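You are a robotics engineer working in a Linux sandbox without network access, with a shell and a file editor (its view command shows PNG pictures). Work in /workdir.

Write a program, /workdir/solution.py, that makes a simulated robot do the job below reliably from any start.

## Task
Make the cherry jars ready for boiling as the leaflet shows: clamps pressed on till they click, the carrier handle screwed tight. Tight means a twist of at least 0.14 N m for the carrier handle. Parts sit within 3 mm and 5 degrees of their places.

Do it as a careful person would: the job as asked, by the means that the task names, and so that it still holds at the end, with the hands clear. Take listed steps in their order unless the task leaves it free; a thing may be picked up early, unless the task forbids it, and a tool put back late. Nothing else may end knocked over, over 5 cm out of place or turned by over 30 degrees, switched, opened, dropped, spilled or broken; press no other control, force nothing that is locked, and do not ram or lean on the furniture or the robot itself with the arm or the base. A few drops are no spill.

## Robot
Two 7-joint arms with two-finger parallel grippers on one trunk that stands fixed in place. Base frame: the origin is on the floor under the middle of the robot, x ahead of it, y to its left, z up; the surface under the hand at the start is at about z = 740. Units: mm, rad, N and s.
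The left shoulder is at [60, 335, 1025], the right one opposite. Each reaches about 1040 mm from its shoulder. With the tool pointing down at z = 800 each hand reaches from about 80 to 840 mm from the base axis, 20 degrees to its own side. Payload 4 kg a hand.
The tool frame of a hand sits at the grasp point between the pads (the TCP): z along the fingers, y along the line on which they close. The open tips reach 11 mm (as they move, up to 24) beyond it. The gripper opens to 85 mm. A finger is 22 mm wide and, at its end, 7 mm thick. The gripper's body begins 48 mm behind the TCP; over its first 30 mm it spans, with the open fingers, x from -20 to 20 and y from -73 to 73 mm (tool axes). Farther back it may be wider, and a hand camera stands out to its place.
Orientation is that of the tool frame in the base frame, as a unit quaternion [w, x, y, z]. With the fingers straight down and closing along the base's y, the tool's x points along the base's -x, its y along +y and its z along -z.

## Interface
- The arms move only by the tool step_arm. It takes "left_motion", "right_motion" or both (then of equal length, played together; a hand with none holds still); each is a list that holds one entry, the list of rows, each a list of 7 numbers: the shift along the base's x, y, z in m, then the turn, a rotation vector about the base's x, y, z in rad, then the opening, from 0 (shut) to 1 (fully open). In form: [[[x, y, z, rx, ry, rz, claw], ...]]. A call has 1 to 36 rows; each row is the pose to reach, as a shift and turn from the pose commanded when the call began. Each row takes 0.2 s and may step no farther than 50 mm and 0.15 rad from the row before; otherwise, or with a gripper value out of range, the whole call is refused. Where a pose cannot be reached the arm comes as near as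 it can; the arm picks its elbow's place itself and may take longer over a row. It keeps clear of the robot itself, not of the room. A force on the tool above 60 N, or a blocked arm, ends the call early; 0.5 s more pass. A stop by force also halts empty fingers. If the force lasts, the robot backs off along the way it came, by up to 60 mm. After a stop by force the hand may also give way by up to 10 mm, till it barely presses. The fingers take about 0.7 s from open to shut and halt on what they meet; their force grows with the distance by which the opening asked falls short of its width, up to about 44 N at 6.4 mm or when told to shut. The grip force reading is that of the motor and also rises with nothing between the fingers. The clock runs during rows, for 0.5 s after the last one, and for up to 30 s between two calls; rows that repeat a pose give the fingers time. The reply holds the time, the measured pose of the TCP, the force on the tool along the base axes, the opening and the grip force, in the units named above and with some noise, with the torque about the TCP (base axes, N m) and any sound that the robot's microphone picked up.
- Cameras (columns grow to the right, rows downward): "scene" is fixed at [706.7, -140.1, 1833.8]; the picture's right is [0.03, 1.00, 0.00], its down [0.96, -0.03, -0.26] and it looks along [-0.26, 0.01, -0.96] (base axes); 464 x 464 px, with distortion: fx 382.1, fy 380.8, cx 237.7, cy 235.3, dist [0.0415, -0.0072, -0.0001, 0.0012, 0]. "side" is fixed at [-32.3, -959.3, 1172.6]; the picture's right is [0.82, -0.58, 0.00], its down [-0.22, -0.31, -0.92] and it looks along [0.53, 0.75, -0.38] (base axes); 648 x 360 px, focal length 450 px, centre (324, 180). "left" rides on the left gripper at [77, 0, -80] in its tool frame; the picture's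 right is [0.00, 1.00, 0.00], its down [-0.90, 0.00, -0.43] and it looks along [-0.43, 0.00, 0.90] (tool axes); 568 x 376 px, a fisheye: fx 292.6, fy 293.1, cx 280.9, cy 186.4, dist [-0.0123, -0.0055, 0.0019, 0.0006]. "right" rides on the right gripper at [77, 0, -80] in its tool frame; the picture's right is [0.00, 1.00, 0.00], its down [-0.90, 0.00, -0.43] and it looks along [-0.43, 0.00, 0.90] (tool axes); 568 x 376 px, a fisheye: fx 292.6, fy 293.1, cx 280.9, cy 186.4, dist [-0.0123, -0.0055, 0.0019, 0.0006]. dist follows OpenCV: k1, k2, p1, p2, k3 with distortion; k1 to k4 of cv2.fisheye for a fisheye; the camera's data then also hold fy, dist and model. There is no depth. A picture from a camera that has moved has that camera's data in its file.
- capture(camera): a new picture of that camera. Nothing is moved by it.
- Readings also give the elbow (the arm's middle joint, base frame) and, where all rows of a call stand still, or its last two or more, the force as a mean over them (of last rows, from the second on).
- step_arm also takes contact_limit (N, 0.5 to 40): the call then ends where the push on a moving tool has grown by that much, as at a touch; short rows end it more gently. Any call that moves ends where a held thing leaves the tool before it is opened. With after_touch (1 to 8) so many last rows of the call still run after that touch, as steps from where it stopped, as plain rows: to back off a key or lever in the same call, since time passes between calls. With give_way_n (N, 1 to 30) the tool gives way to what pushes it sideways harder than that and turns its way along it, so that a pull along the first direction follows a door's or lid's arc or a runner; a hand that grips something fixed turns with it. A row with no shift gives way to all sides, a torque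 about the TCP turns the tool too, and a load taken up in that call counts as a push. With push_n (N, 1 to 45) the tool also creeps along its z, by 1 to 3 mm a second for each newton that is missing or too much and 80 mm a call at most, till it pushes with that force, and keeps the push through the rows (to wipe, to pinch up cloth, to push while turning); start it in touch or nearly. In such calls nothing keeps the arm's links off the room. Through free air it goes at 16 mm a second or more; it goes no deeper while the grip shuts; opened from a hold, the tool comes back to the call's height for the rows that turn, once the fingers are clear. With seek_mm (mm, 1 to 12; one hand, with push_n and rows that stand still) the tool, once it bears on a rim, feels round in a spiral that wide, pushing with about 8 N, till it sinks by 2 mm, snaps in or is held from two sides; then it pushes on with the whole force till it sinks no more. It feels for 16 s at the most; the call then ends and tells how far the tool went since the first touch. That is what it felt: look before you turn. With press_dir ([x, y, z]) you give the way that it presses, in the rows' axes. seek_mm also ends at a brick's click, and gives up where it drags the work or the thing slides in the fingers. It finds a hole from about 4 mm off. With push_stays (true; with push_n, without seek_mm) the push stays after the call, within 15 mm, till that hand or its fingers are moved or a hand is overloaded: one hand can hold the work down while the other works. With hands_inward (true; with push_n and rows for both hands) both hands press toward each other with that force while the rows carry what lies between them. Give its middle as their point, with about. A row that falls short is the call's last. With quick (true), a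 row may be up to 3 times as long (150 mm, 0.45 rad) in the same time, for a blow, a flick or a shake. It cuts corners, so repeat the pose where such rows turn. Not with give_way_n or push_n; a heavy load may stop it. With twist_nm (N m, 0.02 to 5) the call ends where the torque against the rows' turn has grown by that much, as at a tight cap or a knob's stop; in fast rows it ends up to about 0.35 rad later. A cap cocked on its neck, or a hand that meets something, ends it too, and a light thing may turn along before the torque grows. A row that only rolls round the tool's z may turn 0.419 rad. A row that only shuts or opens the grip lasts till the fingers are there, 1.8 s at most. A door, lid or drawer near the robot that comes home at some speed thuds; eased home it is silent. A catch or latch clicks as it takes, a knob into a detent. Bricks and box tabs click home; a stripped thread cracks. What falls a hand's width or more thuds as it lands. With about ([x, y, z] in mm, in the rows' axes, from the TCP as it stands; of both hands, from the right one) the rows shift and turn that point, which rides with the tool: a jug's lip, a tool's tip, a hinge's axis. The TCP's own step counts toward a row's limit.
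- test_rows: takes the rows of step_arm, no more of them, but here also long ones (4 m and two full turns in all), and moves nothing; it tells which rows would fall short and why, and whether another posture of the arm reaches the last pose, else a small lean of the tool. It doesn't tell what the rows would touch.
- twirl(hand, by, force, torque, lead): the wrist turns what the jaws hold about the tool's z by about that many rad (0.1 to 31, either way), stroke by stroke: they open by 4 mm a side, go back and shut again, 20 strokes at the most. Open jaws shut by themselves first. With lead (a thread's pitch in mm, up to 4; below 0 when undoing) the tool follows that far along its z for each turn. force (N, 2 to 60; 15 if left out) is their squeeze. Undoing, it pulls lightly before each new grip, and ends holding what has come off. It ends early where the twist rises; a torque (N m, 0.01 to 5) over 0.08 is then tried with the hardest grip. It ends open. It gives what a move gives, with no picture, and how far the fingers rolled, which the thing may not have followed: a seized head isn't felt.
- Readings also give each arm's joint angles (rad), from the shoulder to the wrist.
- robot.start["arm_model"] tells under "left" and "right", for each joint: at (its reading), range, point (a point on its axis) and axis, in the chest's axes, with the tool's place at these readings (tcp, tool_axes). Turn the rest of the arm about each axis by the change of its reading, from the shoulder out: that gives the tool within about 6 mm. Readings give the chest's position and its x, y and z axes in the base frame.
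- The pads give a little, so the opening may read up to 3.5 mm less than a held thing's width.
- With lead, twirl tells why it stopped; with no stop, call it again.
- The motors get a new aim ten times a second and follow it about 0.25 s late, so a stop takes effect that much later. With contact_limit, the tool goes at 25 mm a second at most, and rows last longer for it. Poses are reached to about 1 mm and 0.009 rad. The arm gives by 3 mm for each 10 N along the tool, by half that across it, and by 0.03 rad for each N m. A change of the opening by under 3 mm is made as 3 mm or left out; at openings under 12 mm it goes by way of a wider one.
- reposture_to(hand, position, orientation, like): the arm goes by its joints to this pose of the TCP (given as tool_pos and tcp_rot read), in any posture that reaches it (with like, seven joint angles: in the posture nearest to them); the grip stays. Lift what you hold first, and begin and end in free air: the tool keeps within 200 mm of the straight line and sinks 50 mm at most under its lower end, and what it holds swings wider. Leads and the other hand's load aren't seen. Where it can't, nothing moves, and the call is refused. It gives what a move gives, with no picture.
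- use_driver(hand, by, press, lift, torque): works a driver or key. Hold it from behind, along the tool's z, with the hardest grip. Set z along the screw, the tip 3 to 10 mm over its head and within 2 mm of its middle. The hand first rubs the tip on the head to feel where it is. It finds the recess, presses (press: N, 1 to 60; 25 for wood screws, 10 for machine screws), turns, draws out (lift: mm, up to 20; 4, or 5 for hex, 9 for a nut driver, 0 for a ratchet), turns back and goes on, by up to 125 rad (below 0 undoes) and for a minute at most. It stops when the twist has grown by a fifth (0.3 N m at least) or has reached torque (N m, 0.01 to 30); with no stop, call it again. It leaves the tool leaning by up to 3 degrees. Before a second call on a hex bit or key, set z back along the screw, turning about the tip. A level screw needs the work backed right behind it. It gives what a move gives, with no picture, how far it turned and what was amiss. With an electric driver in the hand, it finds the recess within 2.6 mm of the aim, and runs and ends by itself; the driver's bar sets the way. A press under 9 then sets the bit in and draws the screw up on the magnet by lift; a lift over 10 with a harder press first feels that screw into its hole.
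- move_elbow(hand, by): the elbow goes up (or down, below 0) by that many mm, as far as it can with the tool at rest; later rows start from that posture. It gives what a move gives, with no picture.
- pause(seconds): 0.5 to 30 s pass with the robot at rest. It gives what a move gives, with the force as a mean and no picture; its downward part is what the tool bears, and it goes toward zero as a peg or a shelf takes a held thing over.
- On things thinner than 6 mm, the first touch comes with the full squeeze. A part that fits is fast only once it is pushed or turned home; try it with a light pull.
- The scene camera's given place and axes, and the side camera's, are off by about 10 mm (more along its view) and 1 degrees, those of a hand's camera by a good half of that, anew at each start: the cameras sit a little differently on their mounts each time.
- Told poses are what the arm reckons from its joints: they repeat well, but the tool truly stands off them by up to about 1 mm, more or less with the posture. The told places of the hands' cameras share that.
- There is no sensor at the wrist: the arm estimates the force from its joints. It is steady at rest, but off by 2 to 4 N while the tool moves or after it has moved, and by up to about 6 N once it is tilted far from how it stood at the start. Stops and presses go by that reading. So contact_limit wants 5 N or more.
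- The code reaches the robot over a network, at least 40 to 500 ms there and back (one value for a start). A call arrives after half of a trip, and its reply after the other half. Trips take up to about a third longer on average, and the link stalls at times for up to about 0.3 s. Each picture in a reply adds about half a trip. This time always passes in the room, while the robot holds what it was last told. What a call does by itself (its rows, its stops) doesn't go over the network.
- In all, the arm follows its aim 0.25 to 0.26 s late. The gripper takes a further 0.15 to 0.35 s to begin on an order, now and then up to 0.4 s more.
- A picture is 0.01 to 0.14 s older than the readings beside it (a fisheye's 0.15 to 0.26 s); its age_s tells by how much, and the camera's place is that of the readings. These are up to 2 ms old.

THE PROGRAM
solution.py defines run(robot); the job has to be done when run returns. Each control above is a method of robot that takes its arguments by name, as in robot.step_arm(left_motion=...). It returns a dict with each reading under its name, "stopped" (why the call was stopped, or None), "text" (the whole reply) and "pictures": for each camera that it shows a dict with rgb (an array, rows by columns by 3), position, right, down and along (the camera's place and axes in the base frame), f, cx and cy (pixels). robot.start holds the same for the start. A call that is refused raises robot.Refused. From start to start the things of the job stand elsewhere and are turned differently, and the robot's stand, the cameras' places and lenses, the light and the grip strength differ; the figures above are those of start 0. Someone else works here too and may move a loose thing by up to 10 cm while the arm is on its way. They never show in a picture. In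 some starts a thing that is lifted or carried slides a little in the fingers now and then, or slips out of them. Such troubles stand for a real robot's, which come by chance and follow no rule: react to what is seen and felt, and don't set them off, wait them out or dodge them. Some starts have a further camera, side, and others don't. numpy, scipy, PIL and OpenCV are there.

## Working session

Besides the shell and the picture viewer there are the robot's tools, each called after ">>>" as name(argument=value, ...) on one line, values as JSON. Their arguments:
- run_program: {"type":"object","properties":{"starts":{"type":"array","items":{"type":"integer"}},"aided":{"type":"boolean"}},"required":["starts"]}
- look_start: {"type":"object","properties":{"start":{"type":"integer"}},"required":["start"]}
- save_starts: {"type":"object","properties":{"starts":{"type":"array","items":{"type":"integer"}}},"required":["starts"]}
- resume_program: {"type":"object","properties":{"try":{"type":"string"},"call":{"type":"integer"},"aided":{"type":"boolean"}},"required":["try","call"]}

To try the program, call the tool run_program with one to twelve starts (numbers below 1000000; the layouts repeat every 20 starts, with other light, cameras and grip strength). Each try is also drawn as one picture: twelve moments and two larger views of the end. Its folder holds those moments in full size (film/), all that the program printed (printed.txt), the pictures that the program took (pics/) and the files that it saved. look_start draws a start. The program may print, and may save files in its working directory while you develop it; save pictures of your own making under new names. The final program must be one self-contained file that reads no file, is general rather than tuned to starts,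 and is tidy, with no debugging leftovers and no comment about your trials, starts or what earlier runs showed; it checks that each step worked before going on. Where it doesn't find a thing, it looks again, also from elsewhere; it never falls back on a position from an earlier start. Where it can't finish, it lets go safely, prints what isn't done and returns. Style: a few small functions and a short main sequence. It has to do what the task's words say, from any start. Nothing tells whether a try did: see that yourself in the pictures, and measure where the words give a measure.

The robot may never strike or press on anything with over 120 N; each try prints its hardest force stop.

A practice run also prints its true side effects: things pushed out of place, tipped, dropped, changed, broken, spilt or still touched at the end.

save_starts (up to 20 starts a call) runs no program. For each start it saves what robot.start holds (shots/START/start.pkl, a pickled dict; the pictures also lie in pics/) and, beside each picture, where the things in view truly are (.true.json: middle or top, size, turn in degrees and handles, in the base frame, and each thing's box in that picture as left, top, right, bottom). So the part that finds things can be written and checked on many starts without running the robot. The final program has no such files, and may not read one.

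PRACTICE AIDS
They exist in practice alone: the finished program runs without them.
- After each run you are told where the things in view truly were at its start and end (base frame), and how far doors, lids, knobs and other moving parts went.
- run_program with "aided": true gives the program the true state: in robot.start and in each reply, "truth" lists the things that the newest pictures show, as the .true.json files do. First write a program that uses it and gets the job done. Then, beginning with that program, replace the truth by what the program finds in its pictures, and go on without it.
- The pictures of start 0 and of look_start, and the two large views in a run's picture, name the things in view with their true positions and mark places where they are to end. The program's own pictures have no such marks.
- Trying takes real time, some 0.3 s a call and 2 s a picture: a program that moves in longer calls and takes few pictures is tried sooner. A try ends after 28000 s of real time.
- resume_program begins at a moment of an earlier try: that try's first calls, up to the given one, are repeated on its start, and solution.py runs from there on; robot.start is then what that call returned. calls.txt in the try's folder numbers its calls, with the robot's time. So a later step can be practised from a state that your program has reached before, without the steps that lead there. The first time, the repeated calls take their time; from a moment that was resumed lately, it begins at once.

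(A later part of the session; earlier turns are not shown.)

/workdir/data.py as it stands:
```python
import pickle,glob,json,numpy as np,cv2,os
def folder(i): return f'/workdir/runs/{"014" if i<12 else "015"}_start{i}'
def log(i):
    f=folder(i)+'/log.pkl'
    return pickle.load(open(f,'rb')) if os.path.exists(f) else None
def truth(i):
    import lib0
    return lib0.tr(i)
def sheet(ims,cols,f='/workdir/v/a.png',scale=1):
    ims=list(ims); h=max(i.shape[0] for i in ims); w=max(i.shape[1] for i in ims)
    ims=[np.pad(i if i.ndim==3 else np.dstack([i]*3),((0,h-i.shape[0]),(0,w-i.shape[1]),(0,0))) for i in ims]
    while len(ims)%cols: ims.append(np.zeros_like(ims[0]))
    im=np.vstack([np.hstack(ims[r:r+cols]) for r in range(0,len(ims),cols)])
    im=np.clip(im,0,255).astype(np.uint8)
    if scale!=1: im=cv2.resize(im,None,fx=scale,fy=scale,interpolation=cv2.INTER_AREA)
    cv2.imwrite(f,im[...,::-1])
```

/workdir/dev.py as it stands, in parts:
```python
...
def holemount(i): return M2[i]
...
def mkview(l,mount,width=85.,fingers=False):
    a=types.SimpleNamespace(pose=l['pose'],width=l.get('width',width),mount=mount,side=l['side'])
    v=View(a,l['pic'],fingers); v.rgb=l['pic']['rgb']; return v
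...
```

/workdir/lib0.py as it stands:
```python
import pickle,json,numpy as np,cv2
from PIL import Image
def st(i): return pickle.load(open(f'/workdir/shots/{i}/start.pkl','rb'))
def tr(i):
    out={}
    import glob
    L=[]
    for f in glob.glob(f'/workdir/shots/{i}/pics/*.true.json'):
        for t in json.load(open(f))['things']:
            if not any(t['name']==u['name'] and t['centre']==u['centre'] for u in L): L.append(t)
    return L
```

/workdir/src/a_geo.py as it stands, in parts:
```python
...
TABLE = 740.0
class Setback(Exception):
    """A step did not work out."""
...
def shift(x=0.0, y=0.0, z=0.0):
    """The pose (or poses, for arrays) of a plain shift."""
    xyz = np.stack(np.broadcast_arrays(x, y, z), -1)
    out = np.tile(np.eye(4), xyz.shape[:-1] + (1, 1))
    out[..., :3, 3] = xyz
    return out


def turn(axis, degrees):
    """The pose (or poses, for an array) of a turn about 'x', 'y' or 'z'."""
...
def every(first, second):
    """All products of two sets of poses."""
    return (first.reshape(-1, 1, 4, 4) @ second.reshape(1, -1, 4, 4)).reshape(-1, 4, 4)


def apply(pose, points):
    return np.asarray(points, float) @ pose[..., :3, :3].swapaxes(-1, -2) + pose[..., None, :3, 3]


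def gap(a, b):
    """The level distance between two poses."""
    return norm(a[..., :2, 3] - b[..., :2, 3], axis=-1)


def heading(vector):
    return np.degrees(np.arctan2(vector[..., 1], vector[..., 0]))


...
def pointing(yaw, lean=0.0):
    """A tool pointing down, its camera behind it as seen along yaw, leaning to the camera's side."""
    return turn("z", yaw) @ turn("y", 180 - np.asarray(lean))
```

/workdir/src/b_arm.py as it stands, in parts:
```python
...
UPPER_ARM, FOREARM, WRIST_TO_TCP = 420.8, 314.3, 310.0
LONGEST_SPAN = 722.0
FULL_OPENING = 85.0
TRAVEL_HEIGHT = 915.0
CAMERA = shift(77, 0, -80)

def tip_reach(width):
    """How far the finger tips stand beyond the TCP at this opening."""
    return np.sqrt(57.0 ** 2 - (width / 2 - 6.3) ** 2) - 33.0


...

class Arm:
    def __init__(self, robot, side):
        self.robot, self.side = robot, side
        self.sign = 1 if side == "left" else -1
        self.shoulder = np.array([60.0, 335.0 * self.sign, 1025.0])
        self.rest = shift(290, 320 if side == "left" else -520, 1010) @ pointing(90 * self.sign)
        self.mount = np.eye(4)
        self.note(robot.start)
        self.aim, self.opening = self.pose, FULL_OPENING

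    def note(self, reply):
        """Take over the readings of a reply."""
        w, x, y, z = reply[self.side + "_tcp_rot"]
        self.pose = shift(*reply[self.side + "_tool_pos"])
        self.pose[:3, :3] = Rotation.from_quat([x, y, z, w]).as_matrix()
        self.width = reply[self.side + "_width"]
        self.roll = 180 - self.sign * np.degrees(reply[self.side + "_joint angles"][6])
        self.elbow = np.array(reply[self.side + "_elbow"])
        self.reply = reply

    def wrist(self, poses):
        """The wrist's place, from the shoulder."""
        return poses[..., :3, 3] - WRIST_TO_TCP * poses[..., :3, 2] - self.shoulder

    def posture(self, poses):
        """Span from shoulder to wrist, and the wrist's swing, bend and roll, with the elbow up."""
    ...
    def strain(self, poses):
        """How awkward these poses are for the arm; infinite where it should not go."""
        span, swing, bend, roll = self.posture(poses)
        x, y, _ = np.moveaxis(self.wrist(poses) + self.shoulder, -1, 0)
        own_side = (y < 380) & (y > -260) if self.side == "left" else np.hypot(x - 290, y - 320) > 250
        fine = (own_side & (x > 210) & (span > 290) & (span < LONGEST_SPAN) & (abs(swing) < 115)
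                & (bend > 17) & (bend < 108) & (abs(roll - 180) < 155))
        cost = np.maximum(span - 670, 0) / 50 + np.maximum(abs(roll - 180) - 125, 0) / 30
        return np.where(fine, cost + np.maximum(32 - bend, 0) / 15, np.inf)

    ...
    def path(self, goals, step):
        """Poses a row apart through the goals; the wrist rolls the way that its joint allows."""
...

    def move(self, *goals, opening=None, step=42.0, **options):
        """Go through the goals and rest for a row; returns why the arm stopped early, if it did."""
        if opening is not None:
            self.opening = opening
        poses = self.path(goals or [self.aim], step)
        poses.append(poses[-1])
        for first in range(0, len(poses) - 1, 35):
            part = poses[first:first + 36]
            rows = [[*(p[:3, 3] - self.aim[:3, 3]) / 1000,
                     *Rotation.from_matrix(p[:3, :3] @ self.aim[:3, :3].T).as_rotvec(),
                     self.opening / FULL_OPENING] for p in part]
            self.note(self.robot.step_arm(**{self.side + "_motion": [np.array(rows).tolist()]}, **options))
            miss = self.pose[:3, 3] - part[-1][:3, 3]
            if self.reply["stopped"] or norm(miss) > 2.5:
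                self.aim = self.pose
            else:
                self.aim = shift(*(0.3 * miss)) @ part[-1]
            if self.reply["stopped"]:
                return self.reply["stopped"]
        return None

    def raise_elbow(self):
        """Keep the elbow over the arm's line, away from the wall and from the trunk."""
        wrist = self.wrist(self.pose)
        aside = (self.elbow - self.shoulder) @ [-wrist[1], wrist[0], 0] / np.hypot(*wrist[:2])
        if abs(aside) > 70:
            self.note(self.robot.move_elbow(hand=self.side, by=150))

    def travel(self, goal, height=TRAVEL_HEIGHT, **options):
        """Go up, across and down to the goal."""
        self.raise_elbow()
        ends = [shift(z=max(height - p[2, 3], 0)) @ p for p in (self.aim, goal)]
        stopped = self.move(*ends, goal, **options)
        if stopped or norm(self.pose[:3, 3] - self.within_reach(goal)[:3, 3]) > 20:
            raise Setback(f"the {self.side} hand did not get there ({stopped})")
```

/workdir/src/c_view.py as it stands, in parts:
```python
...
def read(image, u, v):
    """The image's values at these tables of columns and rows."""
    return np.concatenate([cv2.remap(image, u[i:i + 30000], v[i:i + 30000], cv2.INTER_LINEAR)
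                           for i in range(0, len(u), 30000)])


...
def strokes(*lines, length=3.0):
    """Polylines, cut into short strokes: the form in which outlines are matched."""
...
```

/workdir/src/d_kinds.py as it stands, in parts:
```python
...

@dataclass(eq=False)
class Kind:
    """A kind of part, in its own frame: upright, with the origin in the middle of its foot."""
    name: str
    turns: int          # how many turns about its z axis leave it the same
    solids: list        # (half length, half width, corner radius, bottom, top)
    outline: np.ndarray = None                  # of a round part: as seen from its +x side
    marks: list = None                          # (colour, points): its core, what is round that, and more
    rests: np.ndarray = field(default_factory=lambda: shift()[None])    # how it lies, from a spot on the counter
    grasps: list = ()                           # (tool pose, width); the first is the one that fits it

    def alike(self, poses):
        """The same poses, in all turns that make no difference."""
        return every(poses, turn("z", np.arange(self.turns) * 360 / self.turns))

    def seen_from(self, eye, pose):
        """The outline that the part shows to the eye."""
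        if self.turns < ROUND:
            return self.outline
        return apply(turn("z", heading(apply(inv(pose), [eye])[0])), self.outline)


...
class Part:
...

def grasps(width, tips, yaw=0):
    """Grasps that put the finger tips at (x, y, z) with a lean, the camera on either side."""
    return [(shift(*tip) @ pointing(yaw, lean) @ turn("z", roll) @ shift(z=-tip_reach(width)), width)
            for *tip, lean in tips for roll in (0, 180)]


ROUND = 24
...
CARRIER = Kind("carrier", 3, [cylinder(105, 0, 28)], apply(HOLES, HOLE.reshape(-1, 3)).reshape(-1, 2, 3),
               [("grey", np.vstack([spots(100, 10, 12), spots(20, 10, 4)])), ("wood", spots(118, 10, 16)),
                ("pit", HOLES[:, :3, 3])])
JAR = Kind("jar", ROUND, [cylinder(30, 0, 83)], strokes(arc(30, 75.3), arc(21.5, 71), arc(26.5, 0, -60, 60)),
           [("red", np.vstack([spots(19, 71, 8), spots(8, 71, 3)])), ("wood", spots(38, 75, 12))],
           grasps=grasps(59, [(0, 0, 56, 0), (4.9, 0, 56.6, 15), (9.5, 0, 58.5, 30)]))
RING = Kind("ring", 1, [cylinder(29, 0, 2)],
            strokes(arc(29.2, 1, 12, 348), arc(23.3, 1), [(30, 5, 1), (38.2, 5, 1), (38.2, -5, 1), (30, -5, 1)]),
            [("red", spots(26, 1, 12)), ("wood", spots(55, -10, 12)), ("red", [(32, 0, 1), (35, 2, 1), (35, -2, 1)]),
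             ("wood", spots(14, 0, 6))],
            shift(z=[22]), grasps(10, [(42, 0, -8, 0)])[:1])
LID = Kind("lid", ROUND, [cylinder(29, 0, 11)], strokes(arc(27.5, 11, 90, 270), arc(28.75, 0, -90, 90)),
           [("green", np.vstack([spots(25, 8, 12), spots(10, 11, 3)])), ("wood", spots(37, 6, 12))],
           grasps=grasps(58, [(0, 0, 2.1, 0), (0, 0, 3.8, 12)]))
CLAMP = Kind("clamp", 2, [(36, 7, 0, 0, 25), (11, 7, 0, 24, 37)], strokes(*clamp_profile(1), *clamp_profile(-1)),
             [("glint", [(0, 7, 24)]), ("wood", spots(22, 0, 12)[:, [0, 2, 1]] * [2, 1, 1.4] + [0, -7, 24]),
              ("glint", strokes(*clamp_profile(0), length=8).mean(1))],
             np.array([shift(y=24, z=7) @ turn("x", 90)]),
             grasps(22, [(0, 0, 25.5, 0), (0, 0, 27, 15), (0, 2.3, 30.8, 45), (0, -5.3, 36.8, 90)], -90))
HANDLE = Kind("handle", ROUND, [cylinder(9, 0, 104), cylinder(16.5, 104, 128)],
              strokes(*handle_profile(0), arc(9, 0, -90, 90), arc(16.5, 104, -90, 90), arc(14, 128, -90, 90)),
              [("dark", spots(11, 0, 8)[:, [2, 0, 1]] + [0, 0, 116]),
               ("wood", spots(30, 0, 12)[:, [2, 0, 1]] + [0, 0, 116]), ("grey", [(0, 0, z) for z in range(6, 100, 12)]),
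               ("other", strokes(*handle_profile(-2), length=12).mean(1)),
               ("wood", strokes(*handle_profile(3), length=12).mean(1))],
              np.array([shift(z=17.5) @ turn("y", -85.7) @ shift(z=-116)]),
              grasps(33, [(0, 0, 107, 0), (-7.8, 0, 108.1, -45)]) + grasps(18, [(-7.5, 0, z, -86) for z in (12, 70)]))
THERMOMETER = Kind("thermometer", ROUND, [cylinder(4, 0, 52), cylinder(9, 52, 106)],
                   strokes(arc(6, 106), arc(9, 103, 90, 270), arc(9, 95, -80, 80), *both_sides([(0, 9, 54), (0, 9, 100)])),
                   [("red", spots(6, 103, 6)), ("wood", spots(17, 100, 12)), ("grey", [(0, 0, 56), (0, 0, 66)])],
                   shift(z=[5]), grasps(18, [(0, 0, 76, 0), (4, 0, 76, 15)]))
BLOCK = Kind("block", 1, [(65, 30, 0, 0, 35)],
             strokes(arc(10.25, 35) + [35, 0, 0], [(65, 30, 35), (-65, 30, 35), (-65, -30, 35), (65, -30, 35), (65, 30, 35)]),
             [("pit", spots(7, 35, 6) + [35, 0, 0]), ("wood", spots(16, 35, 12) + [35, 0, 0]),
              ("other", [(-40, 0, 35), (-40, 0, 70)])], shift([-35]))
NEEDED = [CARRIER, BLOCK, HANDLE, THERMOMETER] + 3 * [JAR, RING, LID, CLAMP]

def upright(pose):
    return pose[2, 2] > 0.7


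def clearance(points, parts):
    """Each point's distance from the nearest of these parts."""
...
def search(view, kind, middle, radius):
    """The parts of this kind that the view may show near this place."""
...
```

```bash
cd /workdir; python - <<'E'
s=open('src/b_arm.py').read()
s=s.replace('''class Arm:
''','''def hand_balls(width):
    """The hand at this opening as balls, in the tool's frame: their centres and their radii."""
    tip, half = tip_reach(width), width / 2
    finger = [(x, half + 4, tip - 4, 4) for x in (-7, 0, 7)] + [(x, half + 8, tip - 18, 8) for x in (-4, 4)]
    finger += [(0, half + 10, tip - 36, 13), (0, half + 10, tip - 60, 20)]
    body = [(0, 0, -90, 42), (77, 0, -85, 22), (0, 0, -160, 48), (0, 0, -230, 52), (0, 0, -310, 62)]
    balls = np.vstack([finger, np.array(finger) * [1, -1, 1, 1], body])
    return balls[:, :3], balls[:, 3]


class Arm:
''')
a=s.index('    def move(self'); b=s.index('    def raise_elbow')
s=s[:a]+'''    def move(self, *goals, opening=None, step=42.0, rest=1, **options):
        """Go through the goals and rest for some rows; returns whether the arm met something."""
        if opening is not None:
            self.opening = opening
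        poses = self.path(goals or [self.aim], step)
        poses += rest * poses[-1:]
        for first in range(0, len(poses) - 1, 35):
            part = poses[first:first + 36]
            rows = [[*(p[:3, 3] - self.aim[:3, 3]) / 1000,
                     *Rotation.from_matrix(p[:3, :3] @ self.aim[:3, :3].T).as_rotvec(),
                     self.opening / FULL_OPENING] for p in part]
            self.note(self.robot.step_arm(**{self.side + "_motion": [np.array(rows).tolist()]}, **options))
            stopped, miss = self.reply["stopped"], self.pose[:3, 3] - part[-1][:3, 3]
            if not stopped and norm(miss) < 2.5:
                self.aim = shift(*(0.3 * miss)) @ part[-1]
            elif "left the tool" in str(stopped) or not options and (stopped or norm(miss) > 20):
                raise Setback(f"the {self.side} hand did not get there: {stopped or 'out of reach'}")
            elif stopped:
                return True
        return False

    def lift(self, by, **options):
        self.move(shift(z=by) @ self.aim, **options)

'''+s[b:]
s=s.replace('''        self.reply = reply
''','''        self.aim, self.reply = self.pose, reply
''').replace("        self.aim, self.opening = self.pose, FULL_OPENING\n","        self.opening = FULL_OPENING\n")
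a=s.index('    def travel(self')
s=s[:a]+'''    def travel(self, goal, height, opening=None):
        """Go up to the height, across and down to the goal."""
        self.raise_elbow()
        self.move(*[shift(z=max(height - p[2, 3], 0)) @ p for p in (self.aim, goal)], goal, opening=opening)
'''
s=s.replace("TRAVEL_HEIGHT = 915.0\n","")
open('src/b_arm.py','w').write(s)

s=open('src/d_kinds.py').read()
s=s.replace('''    grasps: list = ()                           # (tool pose, width); the first is the one that fits it
''','''    grasps: list = ()                           # (tool pose, width)
    top: np.ndarray = field(default_factory=lambda: np.zeros((0, 2, 3)))    # more outline, when it stands
''')
a=s.index('        if self.turns < ROUND:\n            return self.outline'); b=s.index('@dataclass(eq=False)\nclass Part')
s=s[:a]+'''        side = heading(apply(inv(pose), [eye])[0])
        outline = np.vstack([self.outline, self.top]) if upright(pose) else self.outline
        return apply(turn("z", side if self.turns == ROUND else 180 * (self.turns == 2 and side < 0)), outline)


'''+s[b:]
s=s.replace('''(0, -5.3, 36.8, 90)], -90))''','''(0, -5.3, 36.8, 90)], -90),
             strokes(*[[(x * a, 7, z), (x * a, -7, z), (x * b, -7, z)] for x in (1, -1)
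                       for a, b, z in ((33, 11, 24.3), (11, 0, 37))]))''')
s=s.replace('''NEEDED = [''','''RAILS = Kind("rails", 1, [(42, 45, 0, -22, 0)])
NEEDED = [''')
open('src/d_kinds.py','w').write(s)
E
cat > src/e_bench.py <<'E'


# ---------------------------------------------------------------- planning

SPARE = 17.0            # how much wider than a part the fingers open
HOVER = 50.0            # how far over a grasp the hand stops to look
REGRASP = 6.0           # the cost of setting a part down on the way


@dataclass
class Seat:
    """A place for a part: its pose on a base part, and how deep it goes in."""
    base: Part
    offset: np.ndarray
    depth: float

    @property
    def pose(self):
        return self.base.pose @ self.offset


def effort(arm, tools, width, obstacles):
    """How awkward or cramped it is for the hand to stand at these poses; infinite where it cannot."""
    cost = np.maximum(arm.strain(tools), arm.strain(shift(z=HOVER) @ tools)) + 2 * np.hypot(*tools[:, :2, 2].T)
    cost[(tools[:, 2, 2] > -0.65) | (abs(tools[:, 2, 1]) > 0.1)] = np.inf
    open_to = np.isfinite(cost)
    centres, radii = hand_balls(width + SPARE)
    centres = apply(tools[open_to], centres)
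    room = (clearance(centres, obstacles) - radii).min(1)
    back = (centres[..., 0] + radii - 0.5 * (centres[..., 2] - TABLE)).max(1) - np.maximum(tools[open_to, 0, 3] + 30, 670)
    cost[open_to] += np.where(room < 2, np.inf, np.maximum(14 - room, 0) / 3) + np.maximum(back, 0) / 8
    return cost


def holds(arm, kind, poses, obstacles):
    """By pose and grasp: the least effort of holding the part there, and the part's turn that gives it."""
    if len(poses) == 1:
        obstacles = [part for part in obstacles if gap(part.pose, poses[0]) > 25]
    turned = (kind.alike(poses) if upright(poses[0]) else poses).reshape(len(poses), -1, 4, 4)
    costs = np.stack([effort(arm, every(turned, grasp), width, obstacles).reshape(len(poses), -1)
                      for grasp, width in kind.grasps], -1)
    return costs.min(1), turned[np.arange(len(poses))[:, None], costs.argmin(1)]


def finishing(arm, kind, pose, obstacles):
    """Like holds, for a part's final place: only grasps from above will do, and a screw wants a plumb one."""
    costs, turned = holds(arm, kind, pose[None], obstacles)
    steep = np.array([-grasp[2, 2] for grasp, _ in kind.grasps])
    return np.where(steep > 0.85, costs, np.inf), turned


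def stopovers(kind, others):
    """Sets of poses in which the part could be set down on the free middle of the counter."""
    front = min(part.pose[0, 3] for part in others)
    places = shift(np.arange(front + 45, front + 310, 33)[:, None], np.arange(-450, 200, 35), TABLE).reshape(-1, 4, 4)
    places = places[clearance(places[:, :3, 3] + [0, 0, 8], others) > (80 if kind is HANDLE else 55)]
    if kind in (JAR, LID):
        return [places]
    turned = every(places, turn("z", np.arange(0, 360, 30)))
    if kind is CLAMP:
        return [turned @ kind.rests[0], turned]
    return [turned @ kind.rests[0] @ shift(z=52)] if kind is HANDLE else []


def next_carry(arms, part, goal, stops, others):
    """The first carry on the easiest way to the goal: arm, grasp, the part's turn for it, and where it goes."""
    kind, count = part.kind, len(part.kind.grasps)
    rows = [[holds(arm, kind, poses, others) for arm in arms] for poses in [part.pose[None]] + stops if len(poses)]
    last = finishing(arms[0], kind, goal, others)
    rows.append([last] + (len(arms) - 1) * [(last[0] + np.inf, last[1])])
    costs, poses = (np.vstack([np.hstack([cell[i] for cell in row]) for row in rows]) for i in (0, 1))
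    costs += (gap(poses, part.pose) + gap(poses, goal)) / 800
    left = np.append(np.full(len(costs) - 1, np.inf), 0)
    for _ in range(3):
        onward = (costs + left[:, None])[1:].min(0)
        left[:-1] = (costs + onward).min(1)[:-1] + REGRASP
    hold = (costs[0] + onward).argmin()
    if np.isinf(left[0]):
        raise Setback(f"there is no way to take the {kind.name} to its place")
    return arms[hold // count], kind.grasps[hold % count], poses[0, hold], poses[1 + (costs[:, hold] + left)[1:].argmin(), hold]
E
cat > t10.py <<'E'
from data import *
import lib0,types,time,sys
exec(''.join(open(f).read() for f in sorted(glob.glob('/workdir/src/[a-e]_*.py'))))
def world(i):
    tr=truth(i); L=log(i) or []; P=[]
    T=lambda n:[t for t in tr if t['name']==n]
    at=lambda t,z=740:shift(*t['centre'][:2],z)
    P+=[Part(CARRIER,at(t)@turn('z',t['yaw'])) for t in T('jar carrier')]
    P+=[Part(JAR,at(t)) for t in T('cherry jar')]+[Part(LID,at(t)) for t in T('glass lid')]
    for t in T('rubber ring'):
        p=at(t,762)@turn('z',t['yaw']-90)@shift(-4.5); P+=[Part(RING,p@shift(14)),Part(RAILS,p)]
    P+=[Part(CLAMP,at(t)@turn('z',t['yaw'])@shift(y=-5.5)@CLAMP.rests[0]) for t in T('spring clamp')]
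    th=T('thermometer')[0]; P+=[Part(THERMOMETER,at(th,745)),Part(BLOCK,at(th)@turn('z',th['yaw']+180)@shift(40))]
    t=T('carrier handle')[0]; ax=0
    for l in L:
        if l['tag']=='carrier handle':
            import dev; v=dev.mkview(l,dev.holemount(i)); F=dev.search(v,dev.HANDLE,v.eye,150); ax=heading(-max(F,key=lambda f:f.score).pose[:3,2])
    if not any(l['tag']=='carrier handle' for l in L): ax={8:-110,12:-150}.get(i,90)+0
    P+=[Part(HANDLE,at(t)@turn('z',ax)@shift(-52)@HANDLE.rests[0])]
    return P
if __name__=='__main__':
  for i in eval(sys.argv[1]):
    rb=types.SimpleNamespace(start=lib0.st(i)); arms=[Arm(rb,'right'),Arm(rb,'left')]; P=world(i); C=P[0]; out=''; t0=time.time()
    B=[p for p in P if p.kind is BLOCK][0]
    def places(c):
        cups=[c@turn('z',a)@shift(64,0,10)@turn('z',-a) for a in (90,210,330)]
        return [(JAR,p) for p in cups]+[(RING,p@shift(z=76)@turn('z',a)) for p,a in zip(cups,(90,-90,-90))]+[(LID,p@shift(z=78)) for p in cups]+[(CLAMP,p@shift(z=67)) for p in cups]+[(HANDLE,c@shift(z=19)),(THERMOMETER,c@shift(z=90))]
    fr=CARRIER.alike(C.pose); cs=[sum(finishing(arms[0],k,p,[])[0].min() for k,p in places(c)) for c in fr]; C.pose=fr[np.argmin(cs)]
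    for k,g in places(C.pose):
        cand=[p for p in P if p.kind is k and not p.fitted]
        if not cand: out+=' (no %s)'%k.name; continue
        p=min(cand,key=lambda p:gap(p.pose,C.pose)); O=[q for q in P if q is not p]; out+=' '+k.name[0].upper()
        for n in range(5):
            st=stopovers(k,O)+([(B.pose@shift(35,0,5))[None]] if k is HANDLE else [])
            try: arm,(gr,w),a,b=next_carry(arms,p,g,st,O)
            except Setback: out+='!!'; break
            lean=lambda q:round(np.degrees(np.arccos(-(q@gr)[2,2])))
            out+=arm.side[0]+(str(lean(a)) if lean(a)>5 else ''); p.pose=b
            if gap(b,g)<1: break
        p.pose=g; p.fitted=True
    print(i,np.round(cs,1),out,'%.1fs'%(time.time()-t0))
E
export OMP_NUM_THREADS=1; python t10.py 'range(20)'
```

```text
0 [ 0. inf inf]  Jr Jr Jr15 R!! Rr Rr Lr Lr Llr Cll45r Cll45r Cll45r Hr41r Tr 5.4s
1 [inf  0. inf]  Jr Jr30 Jr15 R!! R!! Rr Lr Lr Lr12 Cl45r C!! C!! Hrr41r Tr 2.1s
2 [inf  0. inf]  Jr Jr Jr R!! R!! R!! Lr12 Lr12 Ll12r Cl45r Cr45r Clr45r Hrr41r Tr 4.2s
3 [inf 0.  0.5]  Jr Jr Jr Rr Rr Rr Lr Lr Ll12r Cll45r Cl45r Crl45r Hrr41r Tr 4.4s
4 [inf 0.  1.1]  Jr Jr Jr R!! R!! Rr Lr Lr12 Ll12r Cl45r Cl45r Cl45r Hr41r Tr 4.0s
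5 [inf 0.  1.1]  Jr Jr Jr30 Rr Rr Rr Lr12 Lr12 Lr Clr45r Cl45r Clr45r Hrr41r Tr 4.6s
6 [inf  0.  1.]  Jr Jr Jr15 Rr Rr Rr Lr Lr Lr12 Cr45r Cll45r Cll45r Hrr41r Tr 5.8s
7 [inf 0.3 0.1]  Jr Jr Jr30 Rr Rr Rr Lr Lr Lr12 C!! Cll45r Clr45r Hrr41r Tr 5.1s
8 [inf inf inf]  Jr Jr Jr15 Rr Rr R!! Lr12 Lr Llr12 Cr45r Crl45r C!! H!! Tr15 4.1s
9 [0.  inf 0.6]  Jr15 Jr30 Jr30 Rr Rr Rr Lr Lr12 Ll12r Cll45r Cll45r Cll45r H!! Tr 4.3s
10 [inf 0.  1.2]  Jr15 Jr15 Jr15 Rr Rr Rr Lr Lr Llr Cll45r Cl45r Cl45r H!! Tr 3.7s
11 [0.2 inf 1.4]  Jr Jr Jr Rr Rr Rr Lr Lr Ll12r Cll45r Cll45r Clr45r Hr41r Tr 5.0s
12 [inf 1.8 1.5]  Jr Jr15 Jr30 Rr Rr Rr Lr Lr Lr12 Cl45r Cr45r Cl45r Hrr41r Tr 5.0s
13 [inf 0.  0.5]  Jr Jr Jr15 R!! R!! R!! Lr Lr Lr12 Cll45r Cll45r Cl45r Hrl41r Tr 5.5s
14 [inf 0.  1.3]  Jr Jr Jr Rr Rr Rr Ll12r Llr Llr Cll45r Cll45r Cl45r H!! Tr 5.0s
15 [inf 0.  0.6]  Jr Jr Jr15 R!! Rr Rr Lr Lr Lr12 Cl45r Cll45r Cl45r Hr41r Tr 8.2s
16 [inf 0.  0.5]  Jr Jr Jr30 Rr Rr Rr Lr Lr Llr Crl45r Cl45r Cr45r Hrr41r Tr 4.8s
17 [inf 0.  1.5]  Jr Jr Jr15 Rr Rr Rr Lr12 Lr12 Ll12r Crl45r Cl45r Cll45r Hr41r Tr 7.1s
18 [0.  1.4 inf]  Jr Jr15 Jr30 Rr Rr Rr Lr Lr Lr12 Cr45r Cl45r Cl45r Hr41r Tr 4.5s
19 [inf  0. inf]  Jr Jr Jr15 Rr Rr Rr Lr12 Lr Lr12 Cll45r Cl45r Cr45r Hr41r Tr 4.7s
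```

```bash
cd /workdir; cat > t11.py <<'E'
from t10 import *
def why(arm,k,pose,O,gs=None):
    for g,(gr,w) in enumerate(k.grasps):
        T=every(k.alike(pose) if upright(pose) else pose,gr)
        for t in T[:2]:
            if t[2,2]>-0.65: continue
            c,r=hand_balls(w+17); room=(clearance(apply(t,c),[o for o in O if gap(o.pose,pose)>25])-r).min()
            print('   ',arm.side,g,'tcp',t[:3,3].round(),'wrist',(arm.wrist(t)+arm.shoulder).round(),np.round(arm.posture(t)),np.round(arm.posture(shift(z=50)@t)),'room %.0f'%room)
for i,k in ((0,RING),(2,RING),(13,RING),(1,CLAMP),(7,CLAMP),(8,CLAMP),(9,HANDLE),(10,HANDLE),(14,HANDLE)):
    rb=types.SimpleNamespace(start=lib0.st(i)); arms=[Arm(rb,'right'),Arm(rb,'left')]; P=world(i)
    for p in P:
        if p.kind is k:
            O=[q for q in P if q is not p and q.kind not in (JAR,LID)]
            if np.isfinite([holds(a,k,p.pose[None],O)[0] for a in arms]).any(): print(i,k.name,'ok',p.pose[:3,3].round()); continue
            print(i,k.name,p.pose[:3,3].round()); why(arms[int(p.pose[1,3]>0)],k,p.pose,O)
print(lib0.st(0)['arm_model']['right'])
E
python t11.py
```

```text
0 ring [ 301. -453.  762.]
    right 0 tcp [ 260. -464.  778.] wrist [ 260. -464. 1088.] [247.  -0.   8. 228.] [264.  -0.  22. 228.] room 19
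0 ring ok [ 324. -540.  762.]
0 ring ok [ 347. -627.  762.]
2 ring [ 357. -350.  762.]
    right 0 tcp [ 315. -345.  778.] wrist [ 315. -345. 1088.] [263.   0.  11. 175.] [279.   0.  24. 175.] room 20
2 ring [ 345. -440.  762.]
    right 0 tcp [ 303. -435.  778.] wrist [ 303. -435. 1088.] [270.  -0.  12. 195.] [286.  -0.  24. 195.] room 19
2 ring [ 334. -529.  762.]
    right 0 tcp [ 292. -524.  778.] wrist [ 292. -524. 1088.] [306.  -0.  16. 212.] [320.  -0.  28. 212.] room 19
13 ring [ 293. -330.  762.]
    right 0 tcp [ 251. -325.  778.] wrist [ 251. -325. 1088.] [201.   0.   1. 170.] [222.   0.  19. 170.] room 19
13 ring [ 281. -419.  762.]
    right 0 tcp [ 239. -414.  778.] wrist [ 239. -414. 1088.] [205.  -0.   2. 197.] [226.  -0.  19. 197.] room 19
13 ring [ 269. -508.  762.]
    right 0 tcp [ 227. -503.  778.] wrist [ 227. -503. 1088.] [245.  -0.   8. 218.] [262.  -0.  22. 218.] room 20
1 clamp ok [264.  -2. 747.]
1 clamp [348. 316. 747.]
    left 4 tcp [310. 345. 766.] wrist [135. 476. 985.] [ 165. -120.   54.  303.] [ 160. -108.   47.  321.] room 53
    left 5 tcp [310. 345. 766.] wrist [135. 476. 985.] [ 165. -120.   54.  123.] [ 160. -108.   47.  141.] room 53
    left 6 tcp [318. 338. 766.] wrist [ 318.  338. 1076.] [263.   0.   8. 142.] [277.   0.  21. 142.] room 49
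    left 7 tcp [318. 338. 766.] wrist [ 318.  338. 1076.] [263.   0.   8. 322.] [277.   0.  21. 322.] room 49
1 clamp [274. 223. 747.]
    left 4 tcp [233. 246. 766.] wrist [ 41. 352. 985.] [  47. -170.  102.  187.] [  28. -158.   26.  209.] room 58
    left 5 tcp [233. 246. 766.] wrist [ 41. 352. 985.] [  47. -170.  102.    7.] [  28. -158.   26.   29.] room 58
    left 6 tcp [242. 241. 766.] wrist [ 242.  241. 1076.] [ 211. -180.    1.  358.] [228.  -0.  16. 178.] room 53
    left 7 tcp [242. 241. 766.] wrist [ 242.  241. 1076.] [ 211. -180.    1.  178.] [228.  -0.  16. 358.] room 53
7 clamp [ 305. -266.  747.]
    right 4 tcp [ 352. -269.  766.] wrist [ 571. -284.  985.] [515.   7.  76. 355.] [513.   7.  81. 354.] room 6
    right 5 tcp [ 352. -269.  766.] wrist [ 571. -284.  985.] [515.   7.  76. 175.] [513.   7.  81. 174.] room -18
    right 6 tcp [ 341. -268.  766.] wrist [ 341. -268. 1076.] [293.   0.  12. 343.] [306.   0.  24. 343.] room 32
    right 7 tcp [ 341. -268.  766.] wrist [ 341. -268. 1076.] [293.   0.  12. 163.] [306.   0.  24. 163.] room 32
7 clamp ok [573. 144. 747.]
7 clamp ok [ 347. -107.  747.]
8 clamp ok [ 474. -405.  747.]
8 clamp ok [570. -96. 747.]
8 clamp ok [717. 152. 747.]
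9 handle [ 867. -222.  749.]
    right 2 tcp [ 851. -344.  767.] wrist [ 824. -545. 1002.] [793.  40.  94.  97.] [793.  41.  97.  95.] room 128
    right 3 tcp [ 851. -344.  767.] wrist [ 824. -545. 1002.] [793.  40.  94. 277.] [793.  41.  97. 275.] room 128
    right 4 tcp [ 866. -234.  766.] wrist [ 866. -233. 1076.] [814.  -0.  94.  75.] [819.  -0.  97.  75.] room 156
    right 5 tcp [ 866. -234.  766.] wrist [ 866. -233. 1076.] [814.  -0.  94. 255.] [819.  -0.  97. 255.] room 156
    right 6 tcp [ 858. -292.  771.] wrist [ 858. -290. 1081.] [802.  -0.  94.  79.] [807.  -0.  98.  79.] room 164
    right 7 tcp [ 858. -292.  771.] wrist [ 858. -290. 1081.] [802.  -0.  94. 259.] [807.  -0.  98. 259.] room 164
10 handle [ 864. -385.  749.]
    right 2 tcp [ 844. -507.  767.] wrist [ 812. -706. 1002.] [839.  39. 100. 104.] [839.  40. 102. 102.] room 97
    right 3 tcp [ 844. -507.  767.] wrist [ 812. -706. 1002.] [839.  39. 100. 284.] [839.  40. 102. 282.] room 97
    right 4 tcp [ 862. -397.  766.] wrist [ 863. -396. 1076.] [806.  -0.  94.  85.] [811.  -0.  97.  85.] room 122
    right 5 tcp [ 862. -397.  766.] wrist [ 863. -396. 1076.] [806.  -0.  94. 265.] [811.  -0.  97. 265.] room 122
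    right 6 tcp [ 853. -454.  771.] wrist [ 853. -453. 1081.] [804.  -0.  94.  89.] [809.  -0.  97.  89.] room 140
    right 7 tcp [ 853. -454.  771.] wrist [ 853. -453. 1081.] [804.  -0.  94. 269.] [809.  -0.  97. 269.] room 140
14 handle ok [ 636. -366.  749.]
{'at': [-0.30648, 0.48764, -0.9149, 1.37008, 0.38153, 1.46608, 2.55062], 'range': [[-3.05433, 3.05433], [-2.19911, 2.19911], [-3.05433, 3.05433], [0.03491, 2.53073], [-3.05433, 3.05433], [-2.04204, 2.04204], [-3.05433, 3.05433]], 'point': [[60.0, -330.0, -128.4], [58.4, -335.1, 0.0], [150.4, -370.9, 185.9], [241.3, -395.6, 374.1], [410.5, -275.3, 354.8], [498.0, -216.6, 343.8], [497.9, -216.2, 176.3]], 'axis': [[0.0, 0.0, 1.0], [0.3016, 0.9534, 0.0], [-0.4467, 0.1413, -0.8835], [-0.4836, 0.7926, 0.3713], [-0.8267, -0.553, 0.1039], [-0.5559, 0.8312, 0.0011], [0.0001, -0.0013, 1.0]], 'slides': [False, False, False, False, False, False, False], 'tcp': [497.9, -216.0, 34.3], 'tool_axes': [[-1.0, 0.0014, 0.0001], [0.0014, 1.0, 0.0013], [-0.0001, 0.0013, -1.0]]}
```

```bash
cd /workdir; python - <<'E'
s=open('src/d_kinds.py').read()
s=s.replace('''def grasps(width, tips, yaw=0):
    """Grasps that put the finger tips at (x, y, z) with a lean, the camera on either side."""
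    return [(shift(*tip) @ pointing(yaw, lean) @ turn("z", roll) @ shift(z=-tip_reach(width)), width)
            for *tip, lean in tips for roll in (0, 180)]
''','''def grasps(width, tips, yaws=(0,), rolls=(0, 180)):
    """Grasps that put the finger tips at (x, y, z) with a lean, in these turns of the part and of the wrist."""
    return [(turn("z", yaw) @ shift(*tip) @ pointing(0, lean) @ turn("z", roll) @ shift(z=-tip_reach(width)), width)
            for *tip, lean in tips for yaw in yaws for roll in rolls]
''')
s=s.replace("grasps(10, [(42, 0, -8, 0)])[:1])","grasps(10, [(42, 0, -8, 0), (44, 0, -8, 12), (46.5, 0, -7, 24), (42.5, 0, -7, -12)], rolls=[0]))")
s=s.replace("grasps(22, [(0, 0, 25.5, 0), (0, 0, 27, 15), (0, 2.3, 30.8, 45), (0, -5.3, 36.8, 90)], -90)","grasps(22, [(0, 0, 25.5, 0), (1, 0, 27, 15), (-2.3, 0, 30.8, 45), (1.5, 0, 36.5, 70), (5.3, 0, 36.8, 90),\n                         (1.5, 0, 41.5, 110)], [-90])")
s=s.replace("+ grasps(18, [(-7.5, 0, z, -86) for z in (12, 70)]))","+ grasps(18, [(-7.5, 0, z, -86) for z in (12, 70)])\n              + grasps(33, [(-7, 0, 113, -86)], [-22, 22]))")
open('src/d_kinds.py','w').write(s)
s=open('src/e_bench.py').read()
s=s.replace("cost[(tools[:, 2, 2] > -0.65) | (abs(tools[:, 2, 1]) > 0.1)] = np.inf","cost[tools[:, 2, 2] > -0.65] = np.inf")
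open('src/e_bench.py','w').write(s)
s=open('src/b_arm.py').read()
s=s.replace("(span > 290)","(span > 265)").replace("(bend > 17)","(bend > 11)").replace("LONGEST_SPAN = 722.0","LONGEST_SPAN = 725.0").replace("np.maximum(32 - bend, 0) / 15","np.maximum(32 - bend, 0) / 8")
open('src/b_arm.py','w').write(s)
E
export OMP_NUM_THREADS=1; python t10.py 'range(10)' > o1 & python t10.py 'range(10,20)' >o2; wait; cat o1 o2
```

```text
0 [0.  2.4 1.2]  Jr Jr Jr15 Rr24 Rr12 Rr Lr Lr Lr12 Cll45r Cl20l45r Cll45r Hr41r Tr 8.0s
1 [2.3 0.  1.2]  Jr Jr30 Jr15 Rr12 Rr12 Rr12 Lr Lr Lr12 Cl45r Cl20l45r Cl20l45r Hrr41r Tr 6.0s
2 [1.3 0.  1.9]  Jr Jr Jr Rr12 Rr12 Rr12 Lr12 Lr12 Ll12r Cl45r Cr45r Clr45r Hrr41r Tr 6.7s
3 [inf 0.  0.5]  Jr Jr Jr Rr12 Rr12 Rr Lr Lr12 Ll12r Cll45r Cr45r Crl45r Hrr41r Tr 9.3s
4 [3.5 0.  1.1]  Jr Jr Jr Rr12 Rr12 Rr12 Lr Lr12 Ll12r Cl45r Cl45r Cl45r Hr41r Tr 5.2s
5 [3.5 0.  1.1]  Jr Jr Jr30 Rr12 Rr12 Rr12 Lr12 Lr12 Lr Clr45r Cl45r Clr45r Hrr41r Tr 8.9s
6 [inf  0.  1.]  Jr Jr Jr15 Rr12 Rr Rr Lr Lr Lr12 Cr45r Cl20l45r Cll45r Hrr41r Tr 8.1s
7 [inf 0.3 0.1]  Jr Jr Jr30 Rr Rr Rr Lr Lr Lr12 C!! Cll45r Clr45r Hr22r41r Tr 7.9s
8 [inf 6.9 5.9]  Jr15 Jr15 Jr Rr24 Rr Rr Lr12 Lr Llr Cr45r15 Crl45r Cll45r H!! Tr15 9.0s
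9 [0.  inf 0.6]  Jr15 Jr30 Jr30 Rr Rr Rr Lr Lr12 Ll12r Cll45r Cll45r Cll45r Hr22r41r Tr 8.1s
10 [inf  0.  1.]  Jr15 Jr15 Jr15 Rr Rr Rr Lr Lr Llr Cll45r Cl45r Cl45r Hr22r41r Tr 5.4s
11 [0.3 inf 1.6]  Jr Jr Jr15 Rr12 Rr Rr Lr Lr Ll12r Cll45r Cl20l45r Clr45r Hr41r Tr 9.9s
12 [inf 1.4 1.4]  Jr Jr15 Jr30 Rr12 Rr Rr Lr12 Lr Lr12 Cl45r Cr45r Cl45r Hrr41r Tr 7.9s
13 [inf 0.  0.4]  Jr Jr Jr15 Rr24 Rr24 Rr24 Lr Lr Lr12 Cll45r Cll45r Cl45r Hrl41r Tr 6.7s
14 [2.6 0.  1.3]  Jr Jr Jr Rr12 Rr Rr Ll12r Llr Llr Cll45r Cll45r Cl45r H!! Tr 4.2s
15 [inf 0.  0.6]  Jr Jr Jr15 Rr12 Rr12 Rr Lr12 Lr Lr12 Cl45r Cll45r Cl45r Hr41r Tr 7.1s
16 [inf 0.  0.5]  Jr Jr Jr30 Rr Rr Rr Lr Lr Ll12r Crl45r Cl45r Cr45r Hrr41r Tr 7.0s
17 [3.  0.  1.5]  Jr Jr Jr15 Rr12 Rr Rr Lr12 Lr12 Ll12r Crl45r Cl45r Cll45r Hr41r Tr 5.3s
18 [0.  1.  3.2]  Jr Jr15 Jr30 Rr Rr Rr Lr Lr Lr12 Cr45r Cl45r Cl45r Hr41r Tr 4.5s
19 [1.3 0.  1.8]  Jr Jr Jr15 Rr Rr12 Rr Lr12 Lr Lr12 Cll45r Cl45r Cr45r Hr41r Tr 5.7s
```

```bash
cd /workdir; sed -i 's/^for i,k in .*/for i,k in ((7,CLAMP),):/; /arm_model/d' t11.py; python t11.py
```

```text
7 clamp ok [ 305. -266.  747.]
7 clamp ok [573. 144. 747.]
7 clamp ok [ 347. -107.  747.]
```

```bash
cd /workdir; cat > t11.py <<'E'
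from t10 import *
i=7
rb=types.SimpleNamespace(start=lib0.st(i)); arms=[Arm(rb,'right'),Arm(rb,'left')]; P=world(i)
p=[p for p in P if p.kind is CLAMP][0]; O=[q for q in P if q is not p and q.kind not in (JAR,LID)]
print([holds(a,CLAMP,p.pose[None],O)[0].round(1) for a in arms])
for gr,w in CLAMP.grasps[4:]:
    t=p.pose@gr; c,r=hand_balls(w+17); print(t[:3,3].round(),np.round(arms[0].posture(t)),np.round(arms[0].posture(shift(z=50)@t)),(clearance(apply(t,c),O)-r).min().round())
E
python t11.py
```

```text
[array([[inf, inf, inf, inf, inf, inf, inf, 0.7, inf, 2.5, inf, inf]]), array([[inf, inf, inf, inf, inf, inf, inf, inf, inf, inf, inf, inf]])]
[ 352. -269.  766.] [515.   7.  76. 355.] [513.   7.  81. 354.] 6.0
[ 352. -269.  766.] [515.   7.  76. 175.] [513.   7.  81. 174.] -18.0
[ 349. -269.  768.] [401.   6.  44. 353.] [408.   5.  52. 352.] 21.0
[ 349. -269.  768.] [401.   6.  44. 173.] [408.   5.  52. 172.] 21.0
[ 341. -268.  766.] [293.   0.  12. 343.] [306.   0.  24. 343.] 32.0
[ 341. -268.  766.] [293.   0.  12. 163.] [306.   0.  24. 163.] 32.0
[ 338. -268.  768.] [ 191. -161.   29.  170.] [ 205. -137.   13.  196.] 30.0
[ 338. -268.  768.] [ 191. -161.   29.  350.] [ 205. -137.   13.   16.] 30.0
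```

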